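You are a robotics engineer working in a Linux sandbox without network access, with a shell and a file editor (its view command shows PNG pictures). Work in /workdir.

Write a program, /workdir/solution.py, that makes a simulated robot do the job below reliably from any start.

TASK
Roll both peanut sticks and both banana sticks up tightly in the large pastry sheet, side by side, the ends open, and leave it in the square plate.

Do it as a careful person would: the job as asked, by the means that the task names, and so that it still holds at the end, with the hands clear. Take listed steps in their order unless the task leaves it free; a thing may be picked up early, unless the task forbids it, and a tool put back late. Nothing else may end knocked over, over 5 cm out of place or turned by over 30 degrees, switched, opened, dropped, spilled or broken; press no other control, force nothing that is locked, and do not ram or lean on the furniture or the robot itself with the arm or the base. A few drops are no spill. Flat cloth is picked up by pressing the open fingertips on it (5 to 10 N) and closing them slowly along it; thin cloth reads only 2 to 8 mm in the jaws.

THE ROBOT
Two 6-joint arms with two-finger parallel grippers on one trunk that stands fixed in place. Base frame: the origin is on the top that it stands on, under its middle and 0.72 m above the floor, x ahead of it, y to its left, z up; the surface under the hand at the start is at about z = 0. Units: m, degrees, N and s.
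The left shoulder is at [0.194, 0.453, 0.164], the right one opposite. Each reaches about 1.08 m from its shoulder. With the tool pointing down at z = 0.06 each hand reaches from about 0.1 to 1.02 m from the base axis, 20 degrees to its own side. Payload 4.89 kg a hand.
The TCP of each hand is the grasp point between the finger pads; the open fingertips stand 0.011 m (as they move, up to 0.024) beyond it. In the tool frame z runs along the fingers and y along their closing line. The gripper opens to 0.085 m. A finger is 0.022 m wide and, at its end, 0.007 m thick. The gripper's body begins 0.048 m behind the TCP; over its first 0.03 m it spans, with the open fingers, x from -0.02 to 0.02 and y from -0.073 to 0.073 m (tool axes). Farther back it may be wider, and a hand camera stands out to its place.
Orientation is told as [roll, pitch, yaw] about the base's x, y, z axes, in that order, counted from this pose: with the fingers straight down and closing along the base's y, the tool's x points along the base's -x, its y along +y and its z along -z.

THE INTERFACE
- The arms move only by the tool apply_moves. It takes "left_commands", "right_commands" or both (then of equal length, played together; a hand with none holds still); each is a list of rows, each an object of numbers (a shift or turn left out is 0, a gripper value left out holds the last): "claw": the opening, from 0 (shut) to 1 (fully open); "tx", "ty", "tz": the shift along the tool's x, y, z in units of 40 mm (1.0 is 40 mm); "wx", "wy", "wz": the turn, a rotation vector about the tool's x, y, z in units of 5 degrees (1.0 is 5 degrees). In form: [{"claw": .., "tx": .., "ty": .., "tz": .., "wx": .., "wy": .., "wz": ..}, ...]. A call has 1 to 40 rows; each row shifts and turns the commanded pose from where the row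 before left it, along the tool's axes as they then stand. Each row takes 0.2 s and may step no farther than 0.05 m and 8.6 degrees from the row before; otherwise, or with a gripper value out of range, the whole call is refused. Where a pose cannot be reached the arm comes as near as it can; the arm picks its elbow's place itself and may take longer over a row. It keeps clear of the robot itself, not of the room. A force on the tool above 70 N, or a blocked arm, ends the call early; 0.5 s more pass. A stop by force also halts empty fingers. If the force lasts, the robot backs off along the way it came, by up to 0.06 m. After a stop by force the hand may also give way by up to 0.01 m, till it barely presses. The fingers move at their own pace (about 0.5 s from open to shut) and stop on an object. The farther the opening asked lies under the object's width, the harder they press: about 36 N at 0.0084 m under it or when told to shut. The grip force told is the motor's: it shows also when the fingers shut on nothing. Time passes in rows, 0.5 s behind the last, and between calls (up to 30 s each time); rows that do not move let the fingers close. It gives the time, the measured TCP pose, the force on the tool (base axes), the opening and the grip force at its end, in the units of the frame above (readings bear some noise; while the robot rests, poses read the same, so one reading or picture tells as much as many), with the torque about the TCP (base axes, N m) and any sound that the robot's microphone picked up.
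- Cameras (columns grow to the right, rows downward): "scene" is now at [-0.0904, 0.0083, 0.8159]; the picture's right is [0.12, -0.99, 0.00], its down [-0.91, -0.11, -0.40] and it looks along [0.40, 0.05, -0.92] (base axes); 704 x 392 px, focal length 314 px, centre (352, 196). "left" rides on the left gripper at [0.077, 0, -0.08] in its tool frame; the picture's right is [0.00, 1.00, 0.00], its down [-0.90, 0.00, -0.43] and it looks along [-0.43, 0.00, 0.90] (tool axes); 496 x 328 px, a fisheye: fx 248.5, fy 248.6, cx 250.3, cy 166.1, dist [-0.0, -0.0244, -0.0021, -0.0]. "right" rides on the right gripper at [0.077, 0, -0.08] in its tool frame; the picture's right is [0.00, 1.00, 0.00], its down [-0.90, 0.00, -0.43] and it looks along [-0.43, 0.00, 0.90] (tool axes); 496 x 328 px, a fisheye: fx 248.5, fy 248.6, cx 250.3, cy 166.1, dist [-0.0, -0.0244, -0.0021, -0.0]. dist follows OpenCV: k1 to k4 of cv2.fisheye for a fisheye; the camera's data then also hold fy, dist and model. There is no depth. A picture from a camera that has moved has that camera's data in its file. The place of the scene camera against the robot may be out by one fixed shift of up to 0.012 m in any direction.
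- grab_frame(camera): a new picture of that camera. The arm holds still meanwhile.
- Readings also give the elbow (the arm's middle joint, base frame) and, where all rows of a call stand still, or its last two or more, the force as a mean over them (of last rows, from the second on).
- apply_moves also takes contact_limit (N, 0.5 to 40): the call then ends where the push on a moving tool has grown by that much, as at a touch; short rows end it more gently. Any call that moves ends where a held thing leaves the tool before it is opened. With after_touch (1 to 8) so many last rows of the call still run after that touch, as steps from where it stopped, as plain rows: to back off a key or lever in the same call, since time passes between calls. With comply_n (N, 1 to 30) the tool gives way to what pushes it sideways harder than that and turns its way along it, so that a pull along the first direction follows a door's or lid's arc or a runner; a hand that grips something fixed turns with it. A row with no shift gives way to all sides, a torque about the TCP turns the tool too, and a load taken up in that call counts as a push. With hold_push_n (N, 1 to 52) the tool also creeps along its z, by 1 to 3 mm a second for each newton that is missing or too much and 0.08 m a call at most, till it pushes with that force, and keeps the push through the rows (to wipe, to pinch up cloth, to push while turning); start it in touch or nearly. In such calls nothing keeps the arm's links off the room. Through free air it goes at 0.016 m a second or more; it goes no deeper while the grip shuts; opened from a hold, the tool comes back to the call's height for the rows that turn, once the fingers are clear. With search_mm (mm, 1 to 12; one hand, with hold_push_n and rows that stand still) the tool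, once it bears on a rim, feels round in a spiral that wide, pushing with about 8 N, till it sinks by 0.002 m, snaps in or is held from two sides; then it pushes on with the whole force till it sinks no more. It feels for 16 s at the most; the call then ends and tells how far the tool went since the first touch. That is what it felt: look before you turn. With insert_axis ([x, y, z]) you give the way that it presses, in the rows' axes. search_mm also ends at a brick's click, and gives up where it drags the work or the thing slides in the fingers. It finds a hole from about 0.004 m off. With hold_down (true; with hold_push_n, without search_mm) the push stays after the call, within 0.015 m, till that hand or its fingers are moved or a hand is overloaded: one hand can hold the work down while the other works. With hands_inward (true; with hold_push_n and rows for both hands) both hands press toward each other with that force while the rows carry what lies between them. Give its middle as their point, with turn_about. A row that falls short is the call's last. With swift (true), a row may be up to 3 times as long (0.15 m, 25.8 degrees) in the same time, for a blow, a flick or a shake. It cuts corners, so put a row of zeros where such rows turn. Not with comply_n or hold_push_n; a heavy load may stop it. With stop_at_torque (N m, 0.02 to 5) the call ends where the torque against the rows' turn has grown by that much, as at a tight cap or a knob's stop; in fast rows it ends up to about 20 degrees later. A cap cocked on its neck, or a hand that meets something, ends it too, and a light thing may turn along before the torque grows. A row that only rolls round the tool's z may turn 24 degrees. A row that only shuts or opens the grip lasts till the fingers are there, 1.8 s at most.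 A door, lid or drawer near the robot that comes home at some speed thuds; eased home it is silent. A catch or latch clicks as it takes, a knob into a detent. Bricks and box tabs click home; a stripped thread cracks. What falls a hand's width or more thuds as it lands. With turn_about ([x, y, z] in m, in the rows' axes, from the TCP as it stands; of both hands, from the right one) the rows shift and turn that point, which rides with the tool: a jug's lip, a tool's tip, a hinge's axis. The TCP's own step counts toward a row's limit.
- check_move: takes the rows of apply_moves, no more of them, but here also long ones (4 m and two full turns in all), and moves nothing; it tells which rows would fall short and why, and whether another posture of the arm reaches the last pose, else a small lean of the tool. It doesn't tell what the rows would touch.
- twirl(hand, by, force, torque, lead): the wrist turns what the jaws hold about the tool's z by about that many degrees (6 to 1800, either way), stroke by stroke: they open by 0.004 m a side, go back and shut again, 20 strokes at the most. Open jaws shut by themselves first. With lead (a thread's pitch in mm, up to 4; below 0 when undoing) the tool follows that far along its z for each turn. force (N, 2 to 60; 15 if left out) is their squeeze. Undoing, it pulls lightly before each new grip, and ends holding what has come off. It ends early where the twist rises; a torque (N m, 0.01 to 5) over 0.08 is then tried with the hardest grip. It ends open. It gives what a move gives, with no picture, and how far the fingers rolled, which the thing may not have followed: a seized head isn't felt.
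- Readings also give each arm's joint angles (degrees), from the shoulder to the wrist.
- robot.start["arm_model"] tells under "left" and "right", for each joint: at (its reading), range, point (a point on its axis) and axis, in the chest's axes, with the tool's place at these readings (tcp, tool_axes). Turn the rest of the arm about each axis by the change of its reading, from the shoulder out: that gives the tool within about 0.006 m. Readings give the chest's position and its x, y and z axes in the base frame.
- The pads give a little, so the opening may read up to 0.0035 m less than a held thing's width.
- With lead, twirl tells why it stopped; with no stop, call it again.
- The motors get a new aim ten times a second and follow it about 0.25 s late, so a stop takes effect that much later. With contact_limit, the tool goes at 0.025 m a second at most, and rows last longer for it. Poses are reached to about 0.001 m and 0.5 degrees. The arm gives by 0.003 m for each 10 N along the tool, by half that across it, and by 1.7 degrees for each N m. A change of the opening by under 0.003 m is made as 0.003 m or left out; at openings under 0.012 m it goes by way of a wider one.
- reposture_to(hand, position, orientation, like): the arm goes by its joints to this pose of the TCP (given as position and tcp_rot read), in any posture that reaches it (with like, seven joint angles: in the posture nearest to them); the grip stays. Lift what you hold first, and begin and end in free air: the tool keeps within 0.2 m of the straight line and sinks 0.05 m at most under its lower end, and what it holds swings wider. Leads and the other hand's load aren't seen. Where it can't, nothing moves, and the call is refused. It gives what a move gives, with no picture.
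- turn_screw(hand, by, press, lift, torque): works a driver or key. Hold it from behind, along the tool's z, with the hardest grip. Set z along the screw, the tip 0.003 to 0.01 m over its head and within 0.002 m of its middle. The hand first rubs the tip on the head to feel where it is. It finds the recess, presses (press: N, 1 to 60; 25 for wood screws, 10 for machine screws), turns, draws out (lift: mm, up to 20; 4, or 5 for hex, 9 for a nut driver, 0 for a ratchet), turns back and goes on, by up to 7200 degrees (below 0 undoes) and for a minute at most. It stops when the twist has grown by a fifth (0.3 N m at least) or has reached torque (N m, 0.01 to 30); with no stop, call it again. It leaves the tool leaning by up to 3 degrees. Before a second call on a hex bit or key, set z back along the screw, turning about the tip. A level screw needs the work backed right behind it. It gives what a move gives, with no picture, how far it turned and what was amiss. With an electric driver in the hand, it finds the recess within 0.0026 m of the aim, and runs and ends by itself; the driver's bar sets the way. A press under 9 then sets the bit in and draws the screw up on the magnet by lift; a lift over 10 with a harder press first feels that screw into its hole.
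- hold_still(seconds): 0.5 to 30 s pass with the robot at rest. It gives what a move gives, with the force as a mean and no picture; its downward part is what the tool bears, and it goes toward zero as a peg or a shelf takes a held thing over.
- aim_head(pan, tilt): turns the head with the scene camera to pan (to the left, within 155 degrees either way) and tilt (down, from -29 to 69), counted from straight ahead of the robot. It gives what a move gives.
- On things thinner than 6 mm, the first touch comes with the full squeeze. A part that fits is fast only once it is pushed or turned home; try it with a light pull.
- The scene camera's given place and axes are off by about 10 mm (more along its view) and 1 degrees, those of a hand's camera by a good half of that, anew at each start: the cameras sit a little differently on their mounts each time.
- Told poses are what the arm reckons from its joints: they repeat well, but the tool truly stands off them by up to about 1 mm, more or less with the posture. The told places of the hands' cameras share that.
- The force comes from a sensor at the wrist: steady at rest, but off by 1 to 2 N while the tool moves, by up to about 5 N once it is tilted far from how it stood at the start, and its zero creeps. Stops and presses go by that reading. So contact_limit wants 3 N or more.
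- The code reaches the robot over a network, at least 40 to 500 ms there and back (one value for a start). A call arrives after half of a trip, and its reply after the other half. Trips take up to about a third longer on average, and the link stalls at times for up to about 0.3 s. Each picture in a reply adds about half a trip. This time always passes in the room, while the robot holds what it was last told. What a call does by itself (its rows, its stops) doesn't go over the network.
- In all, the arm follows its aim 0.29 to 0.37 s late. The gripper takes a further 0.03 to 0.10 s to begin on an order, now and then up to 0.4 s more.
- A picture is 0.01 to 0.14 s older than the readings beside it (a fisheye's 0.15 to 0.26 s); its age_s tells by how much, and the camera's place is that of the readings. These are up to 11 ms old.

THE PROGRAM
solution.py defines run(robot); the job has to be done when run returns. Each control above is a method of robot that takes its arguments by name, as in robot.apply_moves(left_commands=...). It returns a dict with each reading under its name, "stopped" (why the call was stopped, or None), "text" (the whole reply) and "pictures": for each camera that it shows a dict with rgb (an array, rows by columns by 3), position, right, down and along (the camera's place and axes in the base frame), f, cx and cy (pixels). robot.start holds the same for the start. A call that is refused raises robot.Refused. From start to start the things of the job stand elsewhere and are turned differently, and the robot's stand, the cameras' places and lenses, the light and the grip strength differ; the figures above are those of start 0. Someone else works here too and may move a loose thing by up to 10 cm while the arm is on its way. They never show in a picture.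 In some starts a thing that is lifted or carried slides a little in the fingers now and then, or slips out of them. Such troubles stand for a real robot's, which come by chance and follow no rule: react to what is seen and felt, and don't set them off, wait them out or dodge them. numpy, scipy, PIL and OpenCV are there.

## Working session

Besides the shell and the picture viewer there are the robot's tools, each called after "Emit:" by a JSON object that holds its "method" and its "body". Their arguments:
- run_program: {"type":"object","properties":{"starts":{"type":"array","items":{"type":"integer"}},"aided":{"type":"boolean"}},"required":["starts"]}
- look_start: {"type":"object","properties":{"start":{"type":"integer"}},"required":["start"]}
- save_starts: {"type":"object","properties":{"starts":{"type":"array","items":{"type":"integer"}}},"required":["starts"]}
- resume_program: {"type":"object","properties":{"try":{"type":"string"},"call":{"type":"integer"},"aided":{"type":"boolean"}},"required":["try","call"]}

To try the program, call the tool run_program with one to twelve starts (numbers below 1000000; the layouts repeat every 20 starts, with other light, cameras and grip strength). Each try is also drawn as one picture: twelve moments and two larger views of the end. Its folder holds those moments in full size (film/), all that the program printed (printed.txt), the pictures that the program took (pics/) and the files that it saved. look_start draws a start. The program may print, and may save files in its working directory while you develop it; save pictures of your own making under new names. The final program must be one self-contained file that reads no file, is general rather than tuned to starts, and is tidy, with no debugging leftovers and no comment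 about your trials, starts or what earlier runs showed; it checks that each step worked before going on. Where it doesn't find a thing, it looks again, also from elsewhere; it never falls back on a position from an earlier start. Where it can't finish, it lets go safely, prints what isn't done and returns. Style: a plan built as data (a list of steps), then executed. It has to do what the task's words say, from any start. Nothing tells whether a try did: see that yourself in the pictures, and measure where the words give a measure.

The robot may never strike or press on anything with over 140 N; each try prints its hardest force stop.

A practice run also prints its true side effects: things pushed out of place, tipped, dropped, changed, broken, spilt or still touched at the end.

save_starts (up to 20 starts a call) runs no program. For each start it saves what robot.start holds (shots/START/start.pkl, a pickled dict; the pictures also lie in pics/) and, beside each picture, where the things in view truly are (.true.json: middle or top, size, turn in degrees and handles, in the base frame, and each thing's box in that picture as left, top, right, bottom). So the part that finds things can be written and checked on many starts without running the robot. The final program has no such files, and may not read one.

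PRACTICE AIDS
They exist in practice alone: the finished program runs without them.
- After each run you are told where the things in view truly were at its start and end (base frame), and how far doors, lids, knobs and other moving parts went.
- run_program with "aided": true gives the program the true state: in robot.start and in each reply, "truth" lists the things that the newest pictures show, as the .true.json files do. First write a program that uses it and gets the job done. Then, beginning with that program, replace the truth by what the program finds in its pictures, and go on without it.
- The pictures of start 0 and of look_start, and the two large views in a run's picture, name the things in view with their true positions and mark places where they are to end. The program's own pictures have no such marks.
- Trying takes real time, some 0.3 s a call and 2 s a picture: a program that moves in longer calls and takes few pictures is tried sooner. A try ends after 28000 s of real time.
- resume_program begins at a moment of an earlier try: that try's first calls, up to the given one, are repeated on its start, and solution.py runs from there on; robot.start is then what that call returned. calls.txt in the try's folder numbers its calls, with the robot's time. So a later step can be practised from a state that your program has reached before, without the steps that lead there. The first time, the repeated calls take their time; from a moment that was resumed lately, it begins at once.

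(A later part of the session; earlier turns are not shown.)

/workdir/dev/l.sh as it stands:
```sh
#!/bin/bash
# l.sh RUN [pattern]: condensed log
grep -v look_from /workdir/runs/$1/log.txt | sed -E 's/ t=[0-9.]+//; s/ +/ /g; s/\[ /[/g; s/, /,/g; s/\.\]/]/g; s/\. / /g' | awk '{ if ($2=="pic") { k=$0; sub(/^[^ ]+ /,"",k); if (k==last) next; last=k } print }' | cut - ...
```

Emit:
{"method": "run_program", "body": {"starts": [15,306,312,402,408,416,417,419], "aided": true}}

```text
start 15: the program ran to its end; ended at 188 s after 134 calls; force stops 0; side effects: none; picture: runs/049_start15/film.png
truly, at the start (base frame, m): plate top [0.48, -0.201, 0.004], turned 90.0 degrees; large pastry sheet middle [0.235, -0.013, 0.008], its own corners [[0.158, 0.075, 0.008], [0.122, -0.045, 0.008], [0.312, -0.102, 0.008], [0.348, 0.018, 0.008]], 100% lying open; peanut stick middle [0.243, 0.294, 0.012], turned 0.0 degrees; peanut stick middle [0.243, 0.253, 0.012], turned 0.0 degrees; banana stick middle [0.243, 0.212, 0.012], turned 0.0 degrees; banana stick middle [0.243, 0.171, 0.012], turned 0.0 degrees; wide bowl middle [0.462, 0.023, 0.041], turned 90.0 degrees; peanut middle [0.43, 0.148, 0.023], turned 103.0 degrees; peanut middle [0.444, 0.139, 0.021], turned -14.0 degrees; pastry wrapper middle [0.462, 0.014, 0.01], its own corners [[0.491, 0.004, 0.012], [0.475, 0.04, 0.008], [0.436, 0.027, 0.006], [0.453, -0.016, 0.01]], 100% lying open; pastry brush middle [0.245, 0.44, 0.006], turned -94.0 degrees; pastry wrapper middle [0.469, 0.016, 0.01], its own corners [[0.505, 0.012, 0.014], [0.477, 0.047, 0.006], [0.435, 0.021, 0.006], [0.457, -0.016, 0.01]], 100% lying open; peanut middle [0.431, 0.158, 0.023], turned 95.0 degrees; peanut middle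 [0.463, 0.134, 0.02], turned 14.0 degrees; peanut middle [0.449, 0.153, 0.023], turned -28.0 degrees; pastry wrapper middle [0.466, 0.003, 0.009], its own corners [[0.494, -0.014, 0.015], [0.487, 0.025, 0.008], [0.439, 0.019, 0.005], [0.443, -0.019, 0.01]], 100% lying open
truly, at the end (base frame, m): plate top [0.479, -0.201, 0.004], turned 90.0 degrees; large pastry sheet middle [0.477, -0.199, 0.022], its own corners [[0.509, -0.25, 0.036], [0.429, -0.159, 0.038], [0.452, -0.139, 0.009], [0.538, -0.227, 0.013]], 26% lying open; peanut stick middle [0.478, -0.196, 0.013], turned -46.0 degrees; peanut stick middle [0.466, -0.208, 0.013], turned -46.0 degrees; banana stick middle [0.466, -0.208, 0.029], turned -46.0 degrees; square plate middle [0.48, -0.201, 0.018], turned 90.0 degrees; peanut roll middle [0.514, -0.165, 0.009], turned 123.0 degrees; peanut roll middle [0.521, -0.154, 0.009], turned 123.0 degrees; peanut roll middle [0.53, -0.147, 0.009], turned 123.0 degrees; peanut roll middle [0.538, -0.141, 0.011], turned 126.0 degrees; wide bowl middle [0.462, 0.023, 0.041], turned 90.0 degrees; pastry wrapper middle [0.462, 0.014, 0.01], its own corners [[0.491, 0.004, 0.012], [0.475, 0.04, 0.008], [0.436, 0.027, 0.006], [0.453, -0.016, 0.01]], 100% lying open; pastry wrapper middle [0.469, 0.016, 0.01], its own corners [[0.505, 0.012, 0.014], [0.477, 0.047, 0.006], [0.435, 0.021, 0.006], [0.457, -0.016, 0.01]], 100% lying open; pastry wrapper middle [0.483, 0.01, 0.011], its own corners [[0.51, -0.009, 0.022], [0.496, 0.035, 0.009], [0.455, 0.027, 0.008], [0.466, -0.011, 0.01]], 100% lying open; pastry wrapper middle [0.48, 0.016, 0.009], its own corners [[0.514, -0.002, 0.023], [0.493, 0.041, 0.008], [0.448, 0.034, 0.006], [0.462, -0.008, 0.008]], 100% lying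 open; pastry wrapper middle [0.484, 0.023, 0.008], its own corners [[0.517, 0.007, 0.022], [0.499, 0.046, 0.011], [0.452, 0.038, 0.006], [0.464, -0.001, 0.008]], 100% lying open
The roll lies in the plate.

start 306: the program ran to its end; ended at 214 s after 147 calls; force stops 0; side effects: none; picture: runs/049_start306/film.png
truly, at the start (base frame, m): plate top [0.48, -0.201, 0.004], turned 90.0 degrees; large pastry sheet middle [0.244, 0.005, 0.008], its own corners [[0.154, 0.081, 0.008], [0.137, -0.043, 0.008], [0.333, -0.071, 0.008], [0.35, 0.053, 0.008]], 100% lying open; peanut stick middle [0.243, 0.294, 0.012], turned 0.0 degrees; peanut stick middle [0.243, 0.253, 0.012], turned 0.0 degrees; banana stick middle [0.243, 0.212, 0.012], turned 0.0 degrees; banana stick middle [0.243, 0.171, 0.012], turned 0.0 degrees; wide bowl middle [0.462, 0.023, 0.041], turned 90.0 degrees; pastry wrapper middle [0.483, 0.01, 0.011], its own corners [[0.51, -0.009, 0.022], [0.496, 0.035, 0.009], [0.455, 0.027, 0.008], [0.466, -0.011, 0.01]], 100% lying open; pastry wrapper middle [0.462, 0.014, 0.01], its own corners [[0.491, 0.004, 0.012], [0.475, 0.04, 0.008], [0.436, 0.027, 0.006], [0.453, -0.016, 0.01]], 100% lying open; pastry wrapper middle [0.469, 0.016, 0.01], its own corners [[0.505, 0.012, 0.014], [0.477, 0.047, 0.006], [0.435, 0.021, 0.006], [0.457, -0.016, 0.01]], 100% lying open; pastry wrapper middle [0.466, 0.003, 0.009], its own corners [[0.494, -0.014, 0.015], [0.487, 0.025, 0.008], [0.439, 0.019, 0.005], [0.443, -0.019, 0.01]], 100% lying open; pastry wrapper middle [0.48, 0.016, 0.009], its own corners [[0.514, -0.002, 0.023], [0.493, 0.041, 0.008], [0.448, 0.034, 0.006], [0.462, -0.008, 0.008]], 100% lying open; pastry wrapper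 middle [0.462, 0.018, 0.009], its own corners [[0.487, 0.001, 0.011], [0.484, 0.044, 0.006], [0.439, 0.032, 0.006], [0.437, -0.007, 0.006]], 100% lying open; pastry wrapper middle [0.475, -0.001, 0.008], its own corners [[0.499, -0.017, 0.019], [0.501, 0.021, 0.006], [0.445, 0.015, 0.005], [0.454, -0.022, 0.01]], 100% lying open; pastry wrapper middle [0.484, 0.023, 0.008], its own corners [[0.517, 0.007, 0.022], [0.499, 0.046, 0.011], [0.452, 0.038, 0.006], [0.464, -0.001, 0.008]], 100% lying open; pastry wrapper middle [0.498, 0.038, 0.01], its own corners [[0.517, 0.018, 0.02], [0.508, 0.061, 0.027], [0.481, 0.057, 0.004], [0.481, 0.012, 0.004]], 93% lying open
truly, at the end (base frame, m): plate top [0.48, -0.201, 0.004], turned 90.0 degrees; large pastry sheet middle [0.476, -0.201, 0.022], its own corners [[0.507, -0.252, 0.037], [0.428, -0.165, 0.036], [0.449, -0.141, 0.017], [0.533, -0.233, 0.015]], 25% lying open; peanut stick middle [0.48, -0.199, 0.013], turned -46.0 degrees; peanut stick middle [0.468, -0.211, 0.013], turned -46.0 degrees; square plate middle [0.48, -0.201, 0.018], turned 90.0 degrees; peanut roll middle [0.514, -0.165, 0.009], turned 123.0 degrees; peanut roll middle [0.521, -0.154, 0.009], turned 123.0 degrees; peanut roll middle [0.53, -0.147, 0.009], turned 123.0 degrees; peanut roll middle [0.538, -0.141, 0.011], turned 126.0 degrees; wide bowl middle [0.462, 0.023, 0.041], turned 90.0 degrees; pastry wrapper middle [0.462, 0.014, 0.01], its own corners [[0.491, 0.004, 0.012], [0.475, 0.04, 0.008], [0.436, 0.027, 0.006], [0.453, -0.016, 0.01]], 100% lying open; pastry wrapper middle [0.469, 0.016, 0.01], its own corners [[0.505, 0.012, 0.014], [0.477, 0.047, 0.006], [0.435, 0.021, 0.006], [0.457, -0.016, 0.01]], 100% lying open; pastry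 wrapper middle [0.483, 0.01, 0.011], its own corners [[0.51, -0.009, 0.022], [0.496, 0.035, 0.009], [0.455, 0.027, 0.008], [0.466, -0.011, 0.01]], 100% lying open; pastry wrapper middle [0.48, 0.016, 0.009], its own corners [[0.514, -0.002, 0.023], [0.493, 0.041, 0.008], [0.448, 0.034, 0.006], [0.462, -0.008, 0.008]], 100% lying open; pastry wrapper middle [0.484, 0.023, 0.008], its own corners [[0.517, 0.007, 0.022], [0.499, 0.046, 0.011], [0.452, 0.038, 0.006], [0.464, -0.001, 0.008]], 100% lying open; pastry wrapper middle [0.481, 0.027, 0.007], its own corners [[0.516, 0.016, 0.02], [0.495, 0.056, 0.012], [0.445, 0.035, 0.005], [0.463, 0.0, 0.008]], 100% lying open
The roll lies in the plate.

start 312: the program ran to its end; ended at 236 s after 138 calls; force stops 0; side effects: none; picture: runs/049_start312/film.png
truly, at the start (base frame, m): plate top [0.485, -0.203, 0.004], turned 90.0 degrees; large pastry sheet middle [0.269, 0.002, 0.008], its own corners [[0.171, 0.066, 0.008], [0.169, -0.059, 0.008], [0.367, -0.062, 0.008], [0.369, 0.063, 0.008]], 100% lying open; peanut stick middle [0.243, 0.294, 0.012], turned 0.0 degrees; peanut stick middle [0.243, 0.253, 0.012], turned 0.0 degrees; banana stick middle [0.243, 0.212, 0.012], turned 0.0 degrees; banana stick middle [0.243, 0.171, 0.012], turned 0.0 degrees; wide bowl middle [0.462, 0.023, 0.041], turned 90.0 degrees; pastry brush middle [0.245, 0.44, 0.006], turned -94.0 degrees; pastry wrapper middle [0.462, 0.015, 0.01], its own corners [[0.491, 0.004, 0.012], [0.475, 0.04, 0.008], [0.436, 0.028, 0.006], [0.453, -0.016, 0.01]], 100% lying open; pastry wrapper middle [0.462, 0.018, 0.009], its own corners [[0.487, 0.001, 0.011], [0.484, 0.044, 0.006], [0.439, 0.032, 0.006], [0.437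, -0.007, 0.006]], 100% lying open; pastry wrapper middle [0.469, 0.016, 0.01], its own corners [[0.505, 0.012, 0.014], [0.477, 0.047, 0.006], [0.435, 0.021, 0.006], [0.457, -0.016, 0.01]], 100% lying open; pastry wrapper middle [0.466, 0.003, 0.009], its own corners [[0.494, -0.014, 0.015], [0.487, 0.025, 0.008], [0.439, 0.019, 0.005], [0.443, -0.019, 0.01]], 100% lying open; pastry wrapper middle [0.483, 0.01, 0.011], its own corners [[0.51, -0.009, 0.022], [0.496, 0.035, 0.009], [0.455, 0.027, 0.008], [0.466, -0.011, 0.01]], 100% lying open; pastry wrapper middle [0.464, -0.006, 0.006], its own corners [[0.485, -0.014, 0.007], [0.466, 0.022, 0.004], [0.442, 0.002, 0.004], [0.461, -0.031, 0.019]], 100% lying open; peanut middle [0.43, 0.148, 0.023], turned 103.0 degrees; pastry wrapper middle [0.48, 0.016, 0.009], its own corners [[0.514, -0.002, 0.023], [0.493, 0.041, 0.008], [0.448, 0.034, 0.006], [0.462, -0.007, 0.008]], 100% lying open
truly, at the end (base frame, m): plate top [0.485, -0.203, 0.004], turned 90.0 degrees; large pastry sheet middle [0.483, -0.203, 0.022], its own corners [[0.513, -0.254, 0.037], [0.434, -0.163, 0.037], [0.461, -0.144, 0.009], [0.541, -0.236, 0.011]], 26% lying open; peanut stick middle [0.485, -0.201, 0.013], turned -46.0 degrees; peanut stick middle [0.473, -0.212, 0.013], turned -46.0 degrees; banana stick middle [0.473, -0.212, 0.029], turned -46.0 degrees; square plate middle [0.485, -0.203, 0.018], turned 90.0 degrees; peanut roll middle [0.519, -0.167, 0.009], turned 123.0 degrees; peanut roll middle [0.526, -0.156, 0.009], turned 123.0 degrees; peanut roll middle [0.536, -0.149, 0.009], turned 123.0 degrees; peanut roll middle [0.544, -0.143, 0.011], turned 126.0 degrees; wide bowl middle [0.462, 0.023, 0.041], turned 90.0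 degrees; pastry wrapper middle [0.462, 0.015, 0.01], its own corners [[0.491, 0.004, 0.012], [0.475, 0.04, 0.008], [0.436, 0.028, 0.006], [0.453, -0.016, 0.01]], 100% lying open; pastry wrapper middle [0.483, 0.01, 0.011], its own corners [[0.51, -0.009, 0.022], [0.496, 0.035, 0.009], [0.455, 0.027, 0.008], [0.466, -0.011, 0.01]], 100% lying open; pastry wrapper middle [0.469, 0.016, 0.01], its own corners [[0.505, 0.012, 0.014], [0.477, 0.047, 0.006], [0.435, 0.021, 0.006], [0.457, -0.016, 0.01]], 100% lying open; pastry wrapper middle [0.48, 0.016, 0.009], its own corners [[0.514, -0.002, 0.023], [0.493, 0.041, 0.008], [0.448, 0.034, 0.006], [0.462, -0.007, 0.008]], 100% lying open; pastry wrapper middle [0.484, 0.023, 0.008], its own corners [[0.517, 0.008, 0.022], [0.499, 0.047, 0.011], [0.452, 0.038, 0.006], [0.464, -0.001, 0.008]], 100% lying open
The roll lies in the plate.

start 402: the program ran to its end; ended at 208 s after 138 calls; force stops 0; side effects: none; picture: runs/049_start402/film.png
truly, at the start (base frame, m): plate top [0.48, -0.201, 0.004], turned 90.0 degrees; large pastry sheet middle [0.248, 0.0, 0.008], its own corners [[0.149, 0.063, 0.008], [0.149, -0.062, 0.008], [0.347, -0.062, 0.008], [0.347, 0.063, 0.008]], 100% lying open; peanut stick middle [0.244, 0.286, 0.012], turned 3.0 degrees; peanut stick middle [0.246, 0.245, 0.012], turned 3.0 degrees; banana stick middle [0.248, 0.204, 0.012], turned 3.0 degrees; banana stick middle [0.251, 0.163, 0.012], turned 3.0 degrees; wide bowl middle [0.462, 0.023, 0.041], turned 90.0 degrees; pastry wrapper middle [0.483, 0.01, 0.011], its own corners [[0.51, -0.009, 0.022], [0.496, 0.035, 0.009], [0.455, 0.027, 0.008], [0.466, -0.011, 0.01]], 100% lying open; pastry wrapper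 middle [0.462, 0.014, 0.01], its own corners [[0.491, 0.004, 0.012], [0.475, 0.04, 0.008], [0.436, 0.027, 0.006], [0.453, -0.016, 0.01]], 100% lying open; pastry wrapper middle [0.469, 0.016, 0.01], its own corners [[0.505, 0.012, 0.014], [0.477, 0.047, 0.006], [0.435, 0.021, 0.006], [0.457, -0.016, 0.01]], 100% lying open; pastry wrapper middle [0.466, 0.003, 0.009], its own corners [[0.494, -0.014, 0.015], [0.487, 0.025, 0.008], [0.439, 0.019, 0.005], [0.443, -0.019, 0.01]], 100% lying open; pastry wrapper middle [0.48, 0.016, 0.009], its own corners [[0.514, -0.002, 0.023], [0.493, 0.041, 0.008], [0.448, 0.034, 0.006], [0.462, -0.008, 0.008]], 100% lying open; pastry wrapper middle [0.462, 0.018, 0.009], its own corners [[0.487, 0.001, 0.011], [0.484, 0.044, 0.006], [0.439, 0.032, 0.006], [0.437, -0.007, 0.006]], 100% lying open; pastry wrapper middle [0.475, -0.001, 0.008], its own corners [[0.499, -0.017, 0.019], [0.501, 0.021, 0.006], [0.445, 0.015, 0.005], [0.454, -0.022, 0.01]], 100% lying open; pastry wrapper middle [0.484, 0.023, 0.008], its own corners [[0.517, 0.007, 0.022], [0.499, 0.046, 0.011], [0.452, 0.038, 0.006], [0.464, -0.001, 0.008]], 100% lying open; pastry wrapper middle [0.498, 0.038, 0.01], its own corners [[0.517, 0.018, 0.02], [0.508, 0.061, 0.027], [0.481, 0.057, 0.004], [0.481, 0.012, 0.004]], 93% lying open
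truly, at the end (base frame, m): plate top [0.48, -0.201, 0.004], turned 90.0 degrees; large pastry sheet middle [0.248, -0.023, 0.015], its own corners [[0.31, -0.001, 0.043], [0.188, -0.001, 0.042], [0.184, -0.107, 0.008], [0.309, -0.108, 0.008]], 74% lying open; peanut stick middle [0.248, 0.007, 0.017], turned -1.0 degrees; peanut stick middle [0.247, -0.009, 0.017], turned -1.0 degrees; banana stick middle [0.249, 0.007, 0.033], turned -1.0 degrees; banana stick middle [0.248, -0.009, 0.033], turned -1.0 degrees; rolling board middle [0.248, 0.0, 0.004], turned -90.0 degrees; wide bowl middle [0.462, 0.023, 0.041], turned 90.0 degrees; pastry wrapper middle [0.469, 0.016, 0.01], its own corners [[0.505, 0.012, 0.014], [0.477, 0.047, 0.006], [0.435, 0.021, 0.006], [0.457, -0.016, 0.01]], 100% lying open; pastry wrapper middle [0.48, 0.016, 0.009], its own corners [[0.514, -0.002, 0.023], [0.493, 0.041, 0.008], [0.448, 0.034, 0.006], [0.462, -0.008, 0.008]], 100% lying open; pastry wrapper middle [0.483, 0.01, 0.011], its own corners [[0.51, -0.009, 0.022], [0.496, 0.035, 0.009], [0.455, 0.027, 0.008], [0.466, -0.011, 0.01]], 100% lying open; pastry wrapper middle [0.481, 0.027, 0.007], its own corners [[0.516, 0.016, 0.02], [0.495, 0.056, 0.012], [0.445, 0.035, 0.005], [0.463, 0.0, 0.008]], 100% lying open; pastry wrapper middle [0.484, 0.023, 0.008], its own corners [[0.517, 0.007, 0.022], [0.499, 0.046, 0.011], [0.452, 0.038, 0.006], [0.464, -0.001, 0.008]], 100% lying open; filling tray middle [0.247, 0.225, 0.006], turned -87.0 degrees; pastry wrapper middle [0.498, 0.038, 0.01], its own corners [[0.517, 0.018, 0.02], [0.508, 0.061, 0.027], [0.481, 0.057, 0.004], [0.481, 0.012, 0.004]], 93% lying open; ribbed bowl middle [0.47, 0.179, 0.041], turned 90.0 degrees
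Could not crimp a lip into the hanging end: the jaws missed the hanging end.
Could not crimp a lip into the hanging end: the jaws missed the hanging end.
Could not wind the inner flap round the sticks: the inner flap does not lie over the sticks.
Could not wind the inner flap round the sticks: the inner flap does not lie over the sticks.
Could not wind the inner flap round the sticks: the inner flap does not lie over the sticks.
Could not wind the inner flap round the sticks: the inner flap does not lie over the sticks.
Not done: wind the inner flap round the sticks; wind the outer flap round them; tighten the roll; find room in the plate; put the roll in the plate; leave the roll tightly closed.

start 408: the program ran to its end; ended at 247 s after 146 calls; force stops 0; side effects: none; picture: runs/049_start408/film.png
truly, at the start (base frame, m): plate top [0.48, -0.151, 0.004], turned 90.0 degrees; large pastry sheet middle [0.246, 0.063, 0.008], its own corners [[0.151, 0.132, 0.008], [0.143, 0.007, 0.008], [0.341, -0.005, 0.008], [0.348, 0.12, 0.008]], 100% lying open; peanut stick middle [0.243, 0.344, 0.012], turned 0.0 degrees; peanut stick middle [0.243, 0.303, 0.012], turned 0.0 degrees; banana stick middle [0.243, 0.262, 0.012], turned 0.0 degrees; banana stick middle [0.243, 0.221, 0.012], turned 0.0 degrees; wide bowl middle [0.462, 0.073, 0.041], turned 90.0 degrees; pastry wrapper middle [0.462, 0.064, 0.01], its own corners [[0.491, 0.054, 0.012], [0.475, 0.09, 0.008], [0.436, 0.077, 0.006], [0.453, 0.034, 0.01]], 100% lying open; pastry wrapper middle [0.469, 0.066, 0.01], its own corners [[0.505, 0.062, 0.014], [0.477, 0.097, 0.006], [0.435, 0.071, 0.006], [0.457, 0.034, 0.01]], 100% lying open; pastry wrapper middle [0.483, 0.06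, 0.011], its own corners [[0.51, 0.041, 0.022], [0.496, 0.085, 0.009], [0.455, 0.077, 0.008], [0.466, 0.039, 0.01]], 100% lying open; pastry wrapper middle [0.462, 0.068, 0.009], its own corners [[0.487, 0.051, 0.011], [0.484, 0.094, 0.006], [0.439, 0.082, 0.006], [0.437, 0.043, 0.006]], 100% lying open; pastry wrapper middle [0.48, 0.066, 0.009], its own corners [[0.514, 0.048, 0.023], [0.493, 0.091, 0.008], [0.448, 0.084, 0.006], [0.462, 0.042, 0.008]], 100% lying open; pastry wrapper middle [0.498, 0.088, 0.01], its own corners [[0.517, 0.068, 0.02], [0.508, 0.111, 0.027], [0.481, 0.107, 0.004], [0.481, 0.062, 0.004]], 93% lying open; pastry wrapper middle [0.484, 0.073, 0.008], its own corners [[0.517, 0.057, 0.022], [0.499, 0.096, 0.011], [0.452, 0.088, 0.006], [0.464, 0.049, 0.008]], 100% lying open; pastry wrapper middle [0.466, 0.053, 0.009], its own corners [[0.494, 0.036, 0.015], [0.487, 0.075, 0.008], [0.439, 0.069, 0.005], [0.443, 0.031, 0.01]], 100% lying open; pastry wrapper middle [0.481, 0.077, 0.007], its own corners [[0.516, 0.066, 0.02], [0.495, 0.106, 0.012], [0.445, 0.085, 0.005], [0.463, 0.05, 0.008]], 100% lying open
truly, at the end (base frame, m): plate top [0.48, -0.151, 0.004], turned 90.0 degrees; large pastry sheet middle [0.459, -0.156, 0.017], its own corners [[0.506, -0.106, 0.02], [0.4, -0.103, 0.023], [0.45, -0.099, 0.033], [0.535, -0.188, 0.035]], 46% lying open; peanut stick middle [0.487, -0.153, 0.013], turned -46.0 degrees; peanut stick middle [0.475, -0.165, 0.013], turned -46.0 degrees; square plate middle [0.48, -0.151, 0.018], turned 90.0 degrees; peanut roll middle [0.52, -0.121, 0.009], turned 121.0 degrees; peanut roll middle [0.523, -0.106, 0.009], turned 122.0 degrees; peanut roll middle [0.53, -0.097, 0.009], turned 123.0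 degrees; peanut roll middle [0.538, -0.091, 0.011], turned 127.0 degrees; wide bowl middle [0.462, 0.073, 0.041], turned 90.0 degrees; pastry wrapper middle [0.462, 0.064, 0.01], its own corners [[0.491, 0.054, 0.012], [0.475, 0.09, 0.008], [0.436, 0.077, 0.006], [0.453, 0.034, 0.01]], 100% lying open; pastry wrapper middle [0.469, 0.066, 0.01], its own corners [[0.505, 0.062, 0.014], [0.477, 0.097, 0.006], [0.435, 0.071, 0.006], [0.457, 0.034, 0.01]], 100% lying open; pastry wrapper middle [0.484, 0.073, 0.008], its own corners [[0.517, 0.057, 0.022], [0.499, 0.096, 0.011], [0.452, 0.088, 0.006], [0.464, 0.049, 0.008]], 100% lying open; pastry wrapper middle [0.481, 0.077, 0.007], its own corners [[0.516, 0.066, 0.02], [0.495, 0.106, 0.012], [0.445, 0.085, 0.005], [0.463, 0.05, 0.008]], 100% lying open; rolling board middle [0.246, 0.063, 0.004], turned -94.0 degrees; pastry wrapper middle [0.498, 0.088, 0.01], its own corners [[0.517, 0.068, 0.02], [0.508, 0.111, 0.027], [0.481, 0.107, 0.004], [0.481, 0.062, 0.004]], 93% lying open
Could not leave the roll tightly closed: the roll has come open.
Could not leave the roll tightly closed: the roll has come open.
Not done: leave the roll tightly closed.

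start 416: the program ran to its end; ended at 211 s after 144 calls; force stops 0; side effects: none; picture: runs/049_start416/film.png
truly, at the start (base frame, m): plate top [0.48, -0.201, 0.004], turned 90.0 degrees; large pastry sheet middle [0.256, 0.012, 0.008], its own corners [[0.163, 0.084, 0.008], [0.151, -0.041, 0.008], [0.348, -0.06, 0.008], [0.36, 0.064, 0.008]], 100% lying open; peanut stick middle [0.243, 0.294, 0.012], turned 0.0 degrees; peanut stick middle [0.243, 0.253, 0.012], turned 0.0 degrees; banana stick middle [0.243, 0.212, 0.012], turned 0.0 degrees; banana stick middle [0.243, 0.171, 0.012], turned 0.0 degrees; wide bowl middle [0.462, 0.023, 0.041], turned 90.0 degrees; pastry wrapper middle [0.483, 0.01, 0.011], its own corners [[0.51, -0.009, 0.022], [0.496, 0.035, 0.009], [0.455, 0.027, 0.008], [0.466, -0.011, 0.01]], 100% lying open; pastry wrapper middle [0.462, 0.014, 0.01], its own corners [[0.491, 0.004, 0.012], [0.475, 0.04, 0.008], [0.436, 0.027, 0.006], [0.453, -0.016, 0.01]], 100% lying open; pastry wrapper middle [0.469, 0.016, 0.01], its own corners [[0.505, 0.012, 0.014], [0.477, 0.047, 0.006], [0.435, 0.021, 0.006], [0.457, -0.016, 0.01]], 100% lying open; pastry wrapper middle [0.466, 0.003, 0.009], its own corners [[0.494, -0.014, 0.015], [0.487, 0.025, 0.008], [0.439, 0.019, 0.005], [0.443, -0.019, 0.01]], 100% lying open; pastry wrapper middle [0.48, 0.016, 0.009], its own corners [[0.514, -0.002, 0.023], [0.493, 0.041, 0.008], [0.448, 0.034, 0.006], [0.462, -0.008, 0.008]], 100% lying open; pastry wrapper middle [0.462, 0.018, 0.009], its own corners [[0.487, 0.001, 0.011], [0.484, 0.044, 0.006], [0.439, 0.032, 0.006], [0.437, -0.007, 0.006]], 100% lying open; pastry wrapper middle [0.475, -0.001, 0.008], its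 own corners [[0.499, -0.017, 0.019], [0.501, 0.021, 0.006], [0.445, 0.015, 0.005], [0.454, -0.022, 0.01]], 100% lying open; pastry wrapper middle [0.484, 0.023, 0.008], its own corners [[0.517, 0.007, 0.022], [0.499, 0.046, 0.011], [0.452, 0.038, 0.006], [0.464, -0.001, 0.008]], 100% lying open; pastry wrapper middle [0.498, 0.038, 0.01], its own corners [[0.517, 0.018, 0.02], [0.508, 0.061, 0.027], [0.481, 0.057, 0.004], [0.481, 0.012, 0.004]], 93% lying open
truly, at the end (base frame, m): plate top [0.479, -0.201, 0.004], turned 90.0 degrees; large pastry sheet middle [0.477, -0.2, 0.022], its own corners [[0.51, -0.251, 0.037], [0.43, -0.161, 0.038], [0.462, -0.136, 0.008], [0.539, -0.221, 0.009]], 28% lying open; peanut stick middle [0.478, -0.198, 0.013], turned -47.0 degrees; peanut stick middle [0.466, -0.209, 0.013], turned -47.0 degrees; banana stick middle [0.466, -0.209, 0.029], turned -47.0 degrees; square plate middle [0.48, -0.201, 0.018], turned 90.0 degrees; peanut roll middle [0.514, -0.165, 0.009], turned 123.0 degrees; peanut roll middle [0.521, -0.154, 0.009], turned 123.0 degrees; peanut roll middle [0.53, -0.147, 0.009], turned 123.0 degrees; peanut roll middle [0.538, -0.141, 0.011], turned 126.0 degrees; pastry wrapper middle [0.475, -0.001, 0.008], its own corners [[0.499, -0.017, 0.019], [0.501, 0.021, 0.006], [0.445, 0.015, 0.005], [0.454, -0.022, 0.01]], 100% lying open; wide bowl middle [0.462, 0.023, 0.041], turned 90.0 degrees; pastry wrapper middle [0.462, 0.014, 0.01], its own corners [[0.491, 0.004, 0.012], [0.475, 0.04, 0.008], [0.436, 0.027, 0.006], [0.453, -0.016, 0.01]], 100% lying open; pastry wrapper middle [0.483, 0.01, 0.011], its own corners [[0.51, -0.009, 0.022], [0.496, 0.035, 0.009], [0.455, 0.027, 0.008], [0.466, -0.011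, 0.01]], 100% lying open; pastry wrapper middle [0.469, 0.016, 0.01], its own corners [[0.505, 0.012, 0.014], [0.477, 0.047, 0.006], [0.435, 0.021, 0.006], [0.457, -0.016, 0.01]], 100% lying open; pastry wrapper middle [0.462, 0.018, 0.009], its own corners [[0.487, 0.001, 0.011], [0.484, 0.044, 0.006], [0.439, 0.032, 0.006], [0.437, -0.007, 0.006]], 100% lying open
Could not wind the inner flap round the sticks: the jaws missed the lip.
The roll lies in the plate.

start 417: the program ran to its end; ended at 212 s after 153 calls; force stops 0; side effects: none; picture: runs/049_start417/film.png
truly, at the start (base frame, m): plate top [0.48, -0.201, 0.004], turned 90.0 degrees; large pastry sheet middle [0.249, 0.003, 0.008], its own corners [[0.152, 0.07, 0.008], [0.147, -0.055, 0.008], [0.345, -0.063, 0.008], [0.35, 0.062, 0.008]], 100% lying open; peanut stick middle [0.243, 0.294, 0.012], turned 0.0 degrees; peanut stick middle [0.243, 0.253, 0.012], turned 0.0 degrees; banana stick middle [0.243, 0.212, 0.012], turned 0.0 degrees; banana stick middle [0.243, 0.171, 0.012], turned 0.0 degrees; wide bowl middle [0.462, 0.023, 0.041], turned 90.0 degrees; pastry wrapper middle [0.483, 0.01, 0.011], its own corners [[0.51, -0.009, 0.022], [0.496, 0.035, 0.009], [0.455, 0.027, 0.008], [0.466, -0.011, 0.01]], 100% lying open; pastry wrapper middle [0.462, 0.014, 0.01], its own corners [[0.491, 0.004, 0.012], [0.475, 0.04, 0.008], [0.436, 0.027, 0.006], [0.453, -0.016, 0.01]], 100% lying open; pastry wrapper middle [0.469, 0.016, 0.01], its own corners [[0.505, 0.012, 0.014], [0.477, 0.047, 0.006], [0.435, 0.021, 0.006], [0.457, -0.016, 0.01]], 100% lying open; pastry wrapper middle [0.48, 0.016, 0.009], its own corners [[0.514, -0.002, 0.023], [0.493, 0.041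, 0.008], [0.448, 0.034, 0.006], [0.462, -0.008, 0.008]], 100% lying open; pastry wrapper middle [0.466, 0.003, 0.009], its own corners [[0.494, -0.014, 0.015], [0.487, 0.025, 0.008], [0.439, 0.019, 0.005], [0.443, -0.019, 0.01]], 100% lying open; pastry wrapper middle [0.462, 0.018, 0.009], its own corners [[0.487, 0.001, 0.011], [0.484, 0.044, 0.006], [0.439, 0.032, 0.006], [0.437, -0.007, 0.006]], 100% lying open; pastry wrapper middle [0.484, 0.023, 0.008], its own corners [[0.517, 0.007, 0.022], [0.499, 0.046, 0.011], [0.452, 0.038, 0.006], [0.464, -0.001, 0.008]], 100% lying open; pastry wrapper middle [0.475, -0.001, 0.008], its own corners [[0.499, -0.017, 0.019], [0.501, 0.021, 0.006], [0.445, 0.015, 0.005], [0.454, -0.022, 0.01]], 100% lying open; pastry wrapper middle [0.498, 0.038, 0.01], its own corners [[0.517, 0.018, 0.02], [0.508, 0.061, 0.027], [0.481, 0.057, 0.004], [0.481, 0.012, 0.004]], 93% lying open
truly, at the end (base frame, m): plate top [0.479, -0.201, 0.004], turned 90.0 degrees; large pastry sheet middle [0.476, -0.201, 0.024], its own corners [[0.505, -0.256, 0.035], [0.422, -0.169, 0.037], [0.45, -0.14, 0.008], [0.533, -0.233, 0.008]], 25% lying open; peanut stick middle [0.477, -0.197, 0.013], turned -46.0 degrees; peanut stick middle [0.465, -0.208, 0.013], turned -46.0 degrees; banana stick middle [0.465, -0.207, 0.029], turned -47.0 degrees; square plate middle [0.48, -0.201, 0.018], turned 90.0 degrees; peanut roll middle [0.514, -0.165, 0.009], turned 123.0 degrees; peanut roll middle [0.521, -0.154, 0.009], turned 123.0 degrees; peanut roll middle [0.53, -0.147, 0.009], turned 123.0 degrees; peanut roll middle [0.538, -0.141, 0.011], turned 126.0 degrees; wide bowl middle [0.462, 0.023, 0.041], turned 90.0 degrees; pastry wrapper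 middle [0.469, 0.016, 0.01], its own corners [[0.505, 0.012, 0.014], [0.477, 0.047, 0.006], [0.435, 0.021, 0.006], [0.457, -0.016, 0.01]], 100% lying open; pastry wrapper middle [0.483, 0.01, 0.011], its own corners [[0.51, -0.009, 0.022], [0.496, 0.035, 0.009], [0.455, 0.027, 0.008], [0.466, -0.011, 0.01]], 100% lying open; pastry wrapper middle [0.48, 0.016, 0.009], its own corners [[0.514, -0.002, 0.023], [0.493, 0.041, 0.008], [0.448, 0.034, 0.006], [0.462, -0.008, 0.008]], 100% lying open; pastry wrapper middle [0.484, 0.023, 0.008], its own corners [[0.517, 0.007, 0.022], [0.499, 0.046, 0.011], [0.452, 0.038, 0.006], [0.464, -0.001, 0.008]], 100% lying open; pastry wrapper middle [0.481, 0.027, 0.007], its own corners [[0.516, 0.016, 0.02], [0.495, 0.056, 0.012], [0.445, 0.035, 0.005], [0.463, 0.0, 0.008]], 100% lying open
Could not wind the inner flap round the sticks: the inner flap does not lie over the sticks.
The roll lies in the plate.

start 419: the program ran to its end; ended at 207 s after 140 calls; force stops 0; side effects: none; picture: runs/049_start419/film.png
truly, at the start (base frame, m): plate top [0.48, -0.201, 0.004], turned 90.0 degrees; large pastry sheet middle [0.251, -0.006, 0.008], its own corners [[0.149, 0.051, 0.008], [0.156, -0.074, 0.008], [0.353, -0.064, 0.008], [0.347, 0.061, 0.008]], 100% lying open; peanut stick middle [0.243, 0.294, 0.012], turned 0.0 degrees; peanut stick middle [0.243, 0.253, 0.012], turned 0.0 degrees; banana stick middle [0.243, 0.212, 0.012], turned 0.0 degrees; banana stick middle [0.243, 0.171, 0.012], turned 0.0 degrees; wide bowl middle [0.462, 0.023, 0.041], turned 90.0 degrees; pastry wrapper middle [0.498, 0.038, 0.01], its own corners [[0.517, 0.018, 0.02], [0.508, 0.061, 0.027], [0.481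, 0.057, 0.004], [0.481, 0.012, 0.004]], 93% lying open; peanut middle [0.465, 0.144, 0.022], turned -5.0 degrees; pastry wrapper middle [0.462, 0.014, 0.01], its own corners [[0.491, 0.004, 0.012], [0.475, 0.04, 0.008], [0.436, 0.027, 0.006], [0.453, -0.016, 0.01]], 100% lying open; pastry wrapper middle [0.469, 0.016, 0.01], its own corners [[0.505, 0.012, 0.014], [0.477, 0.047, 0.006], [0.435, 0.021, 0.006], [0.457, -0.016, 0.01]], 100% lying open; pastry wrapper middle [0.483, 0.01, 0.011], its own corners [[0.51, -0.009, 0.022], [0.496, 0.035, 0.009], [0.455, 0.027, 0.008], [0.466, -0.011, 0.01]], 100% lying open; ribbed bowl middle [0.47, 0.179, 0.041], turned 90.0 degrees; pastry wrapper middle [0.462, 0.018, 0.009], its own corners [[0.487, 0.001, 0.011], [0.484, 0.044, 0.006], [0.439, 0.032, 0.006], [0.437, -0.007, 0.006]], 100% lying open; pastry wrapper middle [0.484, 0.023, 0.008], its own corners [[0.517, 0.007, 0.022], [0.499, 0.046, 0.011], [0.452, 0.038, 0.006], [0.464, -0.001, 0.008]], 100% lying open; pastry wrapper middle [0.48, 0.016, 0.009], its own corners [[0.514, -0.002, 0.023], [0.493, 0.041, 0.008], [0.448, 0.034, 0.006], [0.462, -0.008, 0.008]], 100% lying open
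truly, at the end (base frame, m): plate top [0.479, -0.201, 0.004], turned 90.0 degrees; large pastry sheet middle [0.476, -0.201, 0.022], its own corners [[0.509, -0.252, 0.036], [0.428, -0.164, 0.038], [0.448, -0.143, 0.012], [0.532, -0.235, 0.014]], 25% lying open; peanut stick middle [0.479, -0.201, 0.013], turned -46.0 degrees; peanut stick middle [0.466, -0.211, 0.013], turned -46.0 degrees; square plate middle [0.48, -0.201, 0.018], turned 90.0 degrees; peanut roll middle [0.514, -0.165, 0.009], turned 123.0 degrees; peanut roll middle [0.521, -0.154, 0.009], turned 123.0 degrees; peanut roll middle [0.53, -0.147, 0.009], turned 123.0 degrees; peanut roll middle [0.538, -0.141, 0.011], turned 126.0 degrees; wide bowl middle [0.462, 0.023, 0.041], turned 90.0 degrees; pastry wrapper middle [0.462, 0.014, 0.01], its own corners [[0.491, 0.004, 0.012], [0.475, 0.04, 0.008], [0.436, 0.027, 0.006], [0.453, -0.016, 0.01]], 100% lying open; pastry wrapper middle [0.469, 0.016, 0.01], its own corners [[0.505, 0.012, 0.014], [0.477, 0.047, 0.006], [0.435, 0.021, 0.006], [0.457, -0.016, 0.01]], 100% lying open; pastry wrapper middle [0.483, 0.01, 0.011], its own corners [[0.51, -0.009, 0.022], [0.496, 0.035, 0.009], [0.455, 0.027, 0.008], [0.466, -0.011, 0.01]], 100% lying open; pastry wrapper middle [0.48, 0.016, 0.009], its own corners [[0.514, -0.002, 0.023], [0.493, 0.041, 0.008], [0.448, 0.034, 0.006], [0.462, -0.008, 0.008]], 100% lying open; pastry wrapper middle [0.484, 0.023, 0.008], its own corners [[0.517, 0.007, 0.022], [0.499, 0.046, 0.011], [0.452, 0.038, 0.006], [0.464, -0.001, 0.008]], 100% lying open; pastry wrapper middle [0.481, 0.027, 0.007], its own corners [[0.516, 0.016, 0.02], [0.495, 0.056, 0.012], [0.445, 0.035, 0.005], [0.463, 0.0, 0.008]], 100%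 lying open
Could not wind the outer flap round them: the sheet slipped from the fingers.
The roll lies in the plate.
```

```bash
cd /workdir; python3 dev/sum.py runs/049_*
```

```text
## runs/049_start15 slides 3 regrips 4 ['!! The roll lies in the plate.']
   v104_wind sticks [[0,8,-8],[-1,-8,-8],[0,8,8],[-1,-8,8]] corners [[-10,16],[-8,15],[33,-6],[31,-8]]
   v120_serv sticks [[0,9,-8],[0,-9,-8],[0,8,8],[0,-9,8]] corners [[-7,16],[0,17],[28,-12],[30,-10]]
   v126_serv sticks [[0,8,-8],[-1,-8,-8],[0,8,9],[-1,-8,8]] corners [[-7,16],[0,18],[28,-14],[29,-10]]
   v131_serv sticks [[-1,8,-8],[-1,-9,-8],[0,9,8],[-1,-9,8]] corners [[-7,15],[-1,17],[29,-12],[30,-8]]
## runs/049_start306 slides 5 regrips 4 ['!! The roll lies in the plate.']
   v117_wind sticks [[2,8,-8],[1,-8,-8],[1,8,8],[0,-8,8]] corners [[-12,16],[-7,13],[31,-1],[31,-2]]
   v133_serv sticks [[1,8,-8],[0,-8,-8],[0,9,8],[0,-8,8]] corners [[-6,16],[-5,14],[25,-6],[23,-7]]
   v139_serv sticks [[2,8,-9],[2,-8,-8],[1,8,8],[0,-8,9]] corners [[-7,17],[-4,13],[28,-7],[23,-8]]
   v144_serv sticks [[1,9,-8],[2,-8,-8],[1,8,8],[0,-9,8]] corners [[-9,16],[-5,15],[27,-4],[23,-6]]
## runs/049_start312 slides 3 regrips 6 ['!! The roll lies in the plate.']
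   v108_wind sticks [[0,9,-8],[0,-9,-8],[1,9,8],[0,-9,8]] corners [[-10,16],[-7,15],[37,-5],[33,-5]]
   v124_serv sticks [[0,9,-8],[-1,-9,-8],[0,9,8],[0,-9,8]] corners [[-6,16],[-3,16],[32,-12],[24,-11]]
   v130_serv sticks [[-1,8,-8],[-2,-9,-8],[0,8,9],[-1,-8,8]] corners [[-7,16],[-1,18],[32,-13],[23,-10]]
   v135_serv sticks [[0,8,-8],[-1,-8,-8],[1,8,8],[-1,-8,8]] corners [[-9,16],[-2,16],[30,-12],[24,-10]]
## runs/049_start402 slides 6 regrips 3 ['!! Could not crimp a lip into the hanging end: the jaws missed the hanging end.', '!! Could not crimp a lip into the hanging end: the jaws missed the hanging end.', '!! Could not wind the inner flap round the sticks: the inner flap does not lie over the sticks.', '!! Could not wind the inner flap round the sticks: the inner flap does not lie over the sticks.', '!! Could not wind the inner flap round the sticks: the inner flap does not lie over the sticks.', '!! Could not wind the inner flap round the sticks: the inner flap does not lie over the sticks.', '!! Not done: wind the inner flap round the sticks; wind the outer flap round them; tighten the roll; find room in the plate; put the roll in the plate; leave the roll tightly closed.']
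## runs/049_start408 slides 3 regrips 4 ['!! Could not leave the roll tightly closed: the roll has come open.', '!! Could not leave the roll tightly closed: the roll has come open.', '!! Not done: leave the roll tightly closed.']
   v108_wind sticks [[-2,9,-8],[-3,-9,-8],[-2,9,8],[-3,-9,8]] corners [[76,2],[86,-8],[27,-13],[27,-13]]
   v124_serv sticks [[-1,8,-8],[-2,-8,-8],[-1,8,8],[-1,-9,8]] corners [[77,2],[84,-8],[20,-15],[24,-15]]
   v127_serv sticks [[-1,8,-8],[-2,-8,-8],[-1,8,8],[-1,-9,8]] corners [[77,2],[84,-8],[20,-15],[24,-15]]
   v133_serv sticks [[30,8,-9],[30,-8,-8],[30,8,8],[30,-8,9]] corners [[59,-58],[-19,-59],[17,15],[17,12]]
   v138_serv sticks [[31,9,-8],[31,-8,-8],[31,8,8],[30,-9,8]] corners [[55,-1],[-19,2],[20,12],[19,14]]
## runs/049_start416 slides 3 regrips 4 ['!! Could not wind the inner flap round the sticks: the jaws missed the lip.', '!! The roll lies in the plate.']
   v114_wind sticks [[-1,9,-8],[-2,-9,-8],[-1,9,8],[-1,-8,8]] corners [[-6,17],[-5,15],[36,-15],[38,-13]]
   v130_serv sticks [[-1,8,-8],[0,-9,-8],[0,9,8],[1,-8,8]] corners [[-3,16],[-4,18],[36,-15],[30,-17]]
   v136_serv sticks [[-1,8,-8],[-1,-8,-8],[-1,8,8],[-1,-8,8]] corners [[-4,16],[-2,19],[37,-14],[37,-12]]
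   v141_serv sticks [[-1,8,-8],[-1,-8,-8],[0,9,8],[-1,-8,8]] corners [[-5,16],[-2,17],[39,-13],[37,-12]]
## runs/049_start417 slides 3 regrips 6 ['!! Could not wind the inner flap round the sticks: the inner flap does not lie over the sticks.', '!! The roll lies in the plate.']
   v123_wind sticks [[-2,8,-8],[-2,-8,-8],[-2,8,8],[-3,-8,8]] corners [[-12,14],[-15,16],[32,-8],[31,-8]]
   v139_serv sticks [[-2,8,-8],[-3,-8,-8],[-2,8,8],[-3,-9,8]] corners [[-13,14],[-16,15],[25,-12],[25,-11]]
   v145_serv sticks [[-2,8,-8],[-4,-8,-8],[-2,8,9],[-4,-8,8]] corners [[-13,13],[-14,17],[27,-12],[22,-12]]
   v150_serv sticks [[-2,8,-8],[-3,-8,-8],[-1,9,8],[-3,-8,8]] corners [[-13,14],[-12,16],[28,-13],[23,-13]]
## runs/049_start419 slides 3 regrips 4 ['!! Could not wind the outer flap round them: the sheet slipped from the fingers.', '!! The roll lies in the plate.']
   v110_wind sticks [[2,8,-8],[1,-8,-8],[2,8,8],[0,-8,8]] corners [[-12,16],[-7,15],[32,-3],[31,-2]]
   v126_serv sticks [[1,9,-8],[1,-9,-8],[1,9,8],[0,-8,8]] corners [[-4,14],[-5,15],[25,-9],[25,-8]]
   v132_serv sticks [[1,8,-8],[0,-8,-8],[1,8,8],[-1,-8,9]] corners [[-4,16],[-4,16],[26,-9],[21,-8]]
   v137_serv sticks [[2,8,-8],[0,-8,-8],[1,9,8],[0,-8,8]] corners [[-6,15],[-3,17],[26,-9],[22,-7]]
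```

```bash
cd /workdir; f() { dev/l.sh $1 150 | sed -n "/$2/,/$3/p" | grep -v "check<" | sed -E 's/ p\[[0-9].*//; s/ F=\[[^]]*\]//'; }; echo 402; f 049_start402 "== crimp" "== turn"; f 049_start402 "== wind the inner" "Could not"; echo 408;  f 049_start408 "== wind the inner" "== tighten"
```

```text
402
== crimp a lip into the hanging end call 30
[31] scoop l7 p=[242.4 -114.6 34.6] r=[20.0,0.2,-2.1] w=22.3 g=0.1 
[32] scoop l14 p=[242.5 -113.4 36.3] r=[34.7,0.3,-2.0] w=0.0 g=22.1 
!! Could not crimp a lip into the hanging end: the jaws missed the hanging end.
[33] let_go l7 p=[242.5 -113.1 110.6] r=[34.6,0.3,-2.0] w=7.9 g=0.1 
[36] pic [[182,-106,15],[306,-111,15],[315,86,8],[190,91,8]]
 seen the spread sheet [B(246.5,-0.7,8 y-0.1 202.0x198.6) B(246.9,-10.4,8 y267.7 195.5x122.0) False]
[37] slide_sheet l7 p=[246.3 -10.8 29.8] r=[-0.1,0.3,-1.9] w=50.4 g=1.0 
[38] slide_sheet l6 p=[246.6 -12.7 29.6] r=[0.0,0.3,0.6] w=50.8 g=1.9 
[39] slide_sheet l3 p=[245.6 -14.4 68.3] r=[-0.2,-0.1,0.6] w=50.4 g=0.1 
[42] pic [[184,-108,15],[308,-111,15],[313,86,8],[188,89,8]]
 seen the spread sheet [B(246.3,-0.6,8 y-0.1 202.0x198.6) B(246.7,-11.4,8 y268.9 195.0x122.4) False]
[43] slide_sheet l7 p=[246.8 -11.8 29.6] r=[0.0,0.3,-1.2] w=50.4 g=0.8 
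[44] slide_sheet l6 p=[246.4 -12.7 29.7] r=[0.2,0.1,-0.5] w=51.2 g=2.1 
[45] slide_sheet l3 p=[245.9 -14.8 67.8] r=[-0.1,-0.3,0.5] w=49.6 g=0.0 
 seen the spread sheet [B(246.2,-0.5,8 y-0.2 202.0x198.6) B(246.2,-12.1,8 y268.7 193.4x121.6) False]
[49] slide_sheet l7 p=[246.3 -12.7 29.7] r=[0.0,0.5,-1.4] w=50.4 g=0.5 
[50] slide_sheet l6 p=[245.7 -15.1 29.5] r=[-0.1,0.1,-0.2] w=50.4 g=2.2 
[51] slide_sheet l3 p=[246.1 -13.8 69 ] r=[-0.1,0.0,0.3] w=49.6 g=0.0 
[54] pic [[186,-108,15],[310,-109,15],[312,81,8],[188,83,8]]
 seen the spread sheet [B(246.6,-0.3,8 y-0.2 202.0x198.6) B(247.5,-13.9,8 y269.6 189.0x122.2) False]
[55] scoop l7 p=[246.9 -112.2 34.6] r=[20.0,0.2,-0.5] w=22.1 g=0.2 
[56] scoop l14 p=[246.9 -110.7 35.3] r=[35.2,0.1,-0.5] w=0.0 g=23.3 
!! Could not crimp a lip into the hanging end: the jaws missed the hanging end.
[57] let_go l7 p=[247 -110.6 109.4] r=[35.1,0.1,-0.5] w=7.9 g=0.0 
[60] pic [[186,-107,18],[310,-107,17],[312,81,8],[188,83,8]]
 seen the spread sheet [B(246.5,-0.6,8 y0.0 202.0x198.6) B(247.1,-12.9,8 y269.5 187.0x122.0) True]
[61] slide_sheet l7 p=[246.6 -15.3 29.9] r=[0.1,0.2,-0.5] w=50.4 g=0.5 
[62] slide_sheet l24 p=[247 -16 29.7] r=[0.1,-0.1,174.1] w=50.4 g=1.2 
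[63] slide_sheet l3 p=[246.6 -14.4 67.8] r=[-0.3,0.1,173.3] w=49.9 g=0.1 
[66] pic [[288,89,19],[168,59,17],[216,-125,0],[337,-92,8]]
 seen the spread sheet [B(246.4,-0.4,8 y-0.1 202.0x198.6) B(250.9,-21.5,8 y104.7 187.2x122.2) True]
[67] slide_sheet l7 p=[249.3 -17.6 29.6] r=[-0.2,-0.1,14.5] w=50.4 g=1.3 
[68] slide_sheet l6 p=[246 -14.8 29.6] r=[-0.5,-0.1,-3.0] w=50.4 g=0.4 
[69] slide_sheet l3 p=[246.5 -12.1 68.6] r=[0.2,0.1,-3.1] w=49.9 g=0.0 
[72] pic [[311,77,19],[188,79,18],[184,-109,8],[309,-111,8]]
 seen the spread sheet [B(246.2,-0.3,8 y-0.1 202.0x198.6) B(246.2,-18.8,8 y89.0 184.9x121.7) True]
== turn the sheet round call 72
== wind the inner flap round the sticks call 106
[109] pic [[311,77,18],[188,80,17],[184,-107,8],[309,-108,8]]
 seen the spread sheet [B(246.5,-0.6,8 y-0.1 202.0x198.6) B(246.6,-17.8,8 y88.8 182.5x121.6) True]
[110] pinch_lip l13 p=[247.4 67.9 35.2] r=[0.1,0.2,-0.9] w=1.2 g=28.7 
[112] wind l15 p=[246.5 -27.1 61.9] r=[59.8,0.0,-1.2] w=1.2 g=28.9 
[113] wind l12 p=[246.4 -15.7 100.1] r=[-0.4,-0.2,-1.1] w=13.9 g=0.1 
[116] pic [[310,-1,43],[188,-1,42],[184,-107,8],[309,-108,8]]
 seen the pastry [93.66 30.36 0.69]
!! Could not wind the inner flap round the sticks: the inner flap does not lie over the sticks.
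408
== wind the inner flap round the sticks call 83
[86] pic [[309,144,19],[190,150,21],[177,-45,7],[302,-51,8]]
 seen the spread sheet [B(245.6,64.1,8 y-3.6 202.4x198.4) B(244.1,45.8,8 y87.1 185.9x122.1) True]
[87] pinch_lip l13 p=[248.3 133.3 35.1] r=[0.0,-0.1,-3.1] w=1.5 g=42.0 
[89] wind l15 p=[243.8 39.7 61.6] r=[60.1,-0.1,-3.3] w=1.1 g=41.7 
[90] wind l12 p=[243.7 50.4 99.2] r=[0.0,-0.2,-2.8] w=14.1 g=0.1 
[93] pic [[303,46,39],[186,67,63],[177,-45,7],[301,-51,8]]
 seen the pastry [97.26 21.93 0.28]
== wind the outer flap round them call 93
 seen the hanging end -111.70
[97] scoop l6 p=[238.6 -49 34.4] r=[20.2,0.0,-3.1] w=21.5 g=0.0 
[98] scoop l14 p=[239.7 -49.7 35.4] r=[34.9,0.2,-3.1] w=1.5 g=42.1 
[104] wind l15 p=[246.9 113.9 67.5] r=[-32.9,-0.5,-3.0] w=1.1 g=42.3 
[105] wind l8 p=[247.6 112.4 87.9] r=[-0.1,0.3,-2.7] w=40.3 g=0.1 
[108] pic [[309,138,27],[192,152,17],[184,94,12],[308,89,12]]
 seen the pastry [18.90 70.19 0.00]
== tighten the roll call 108
```

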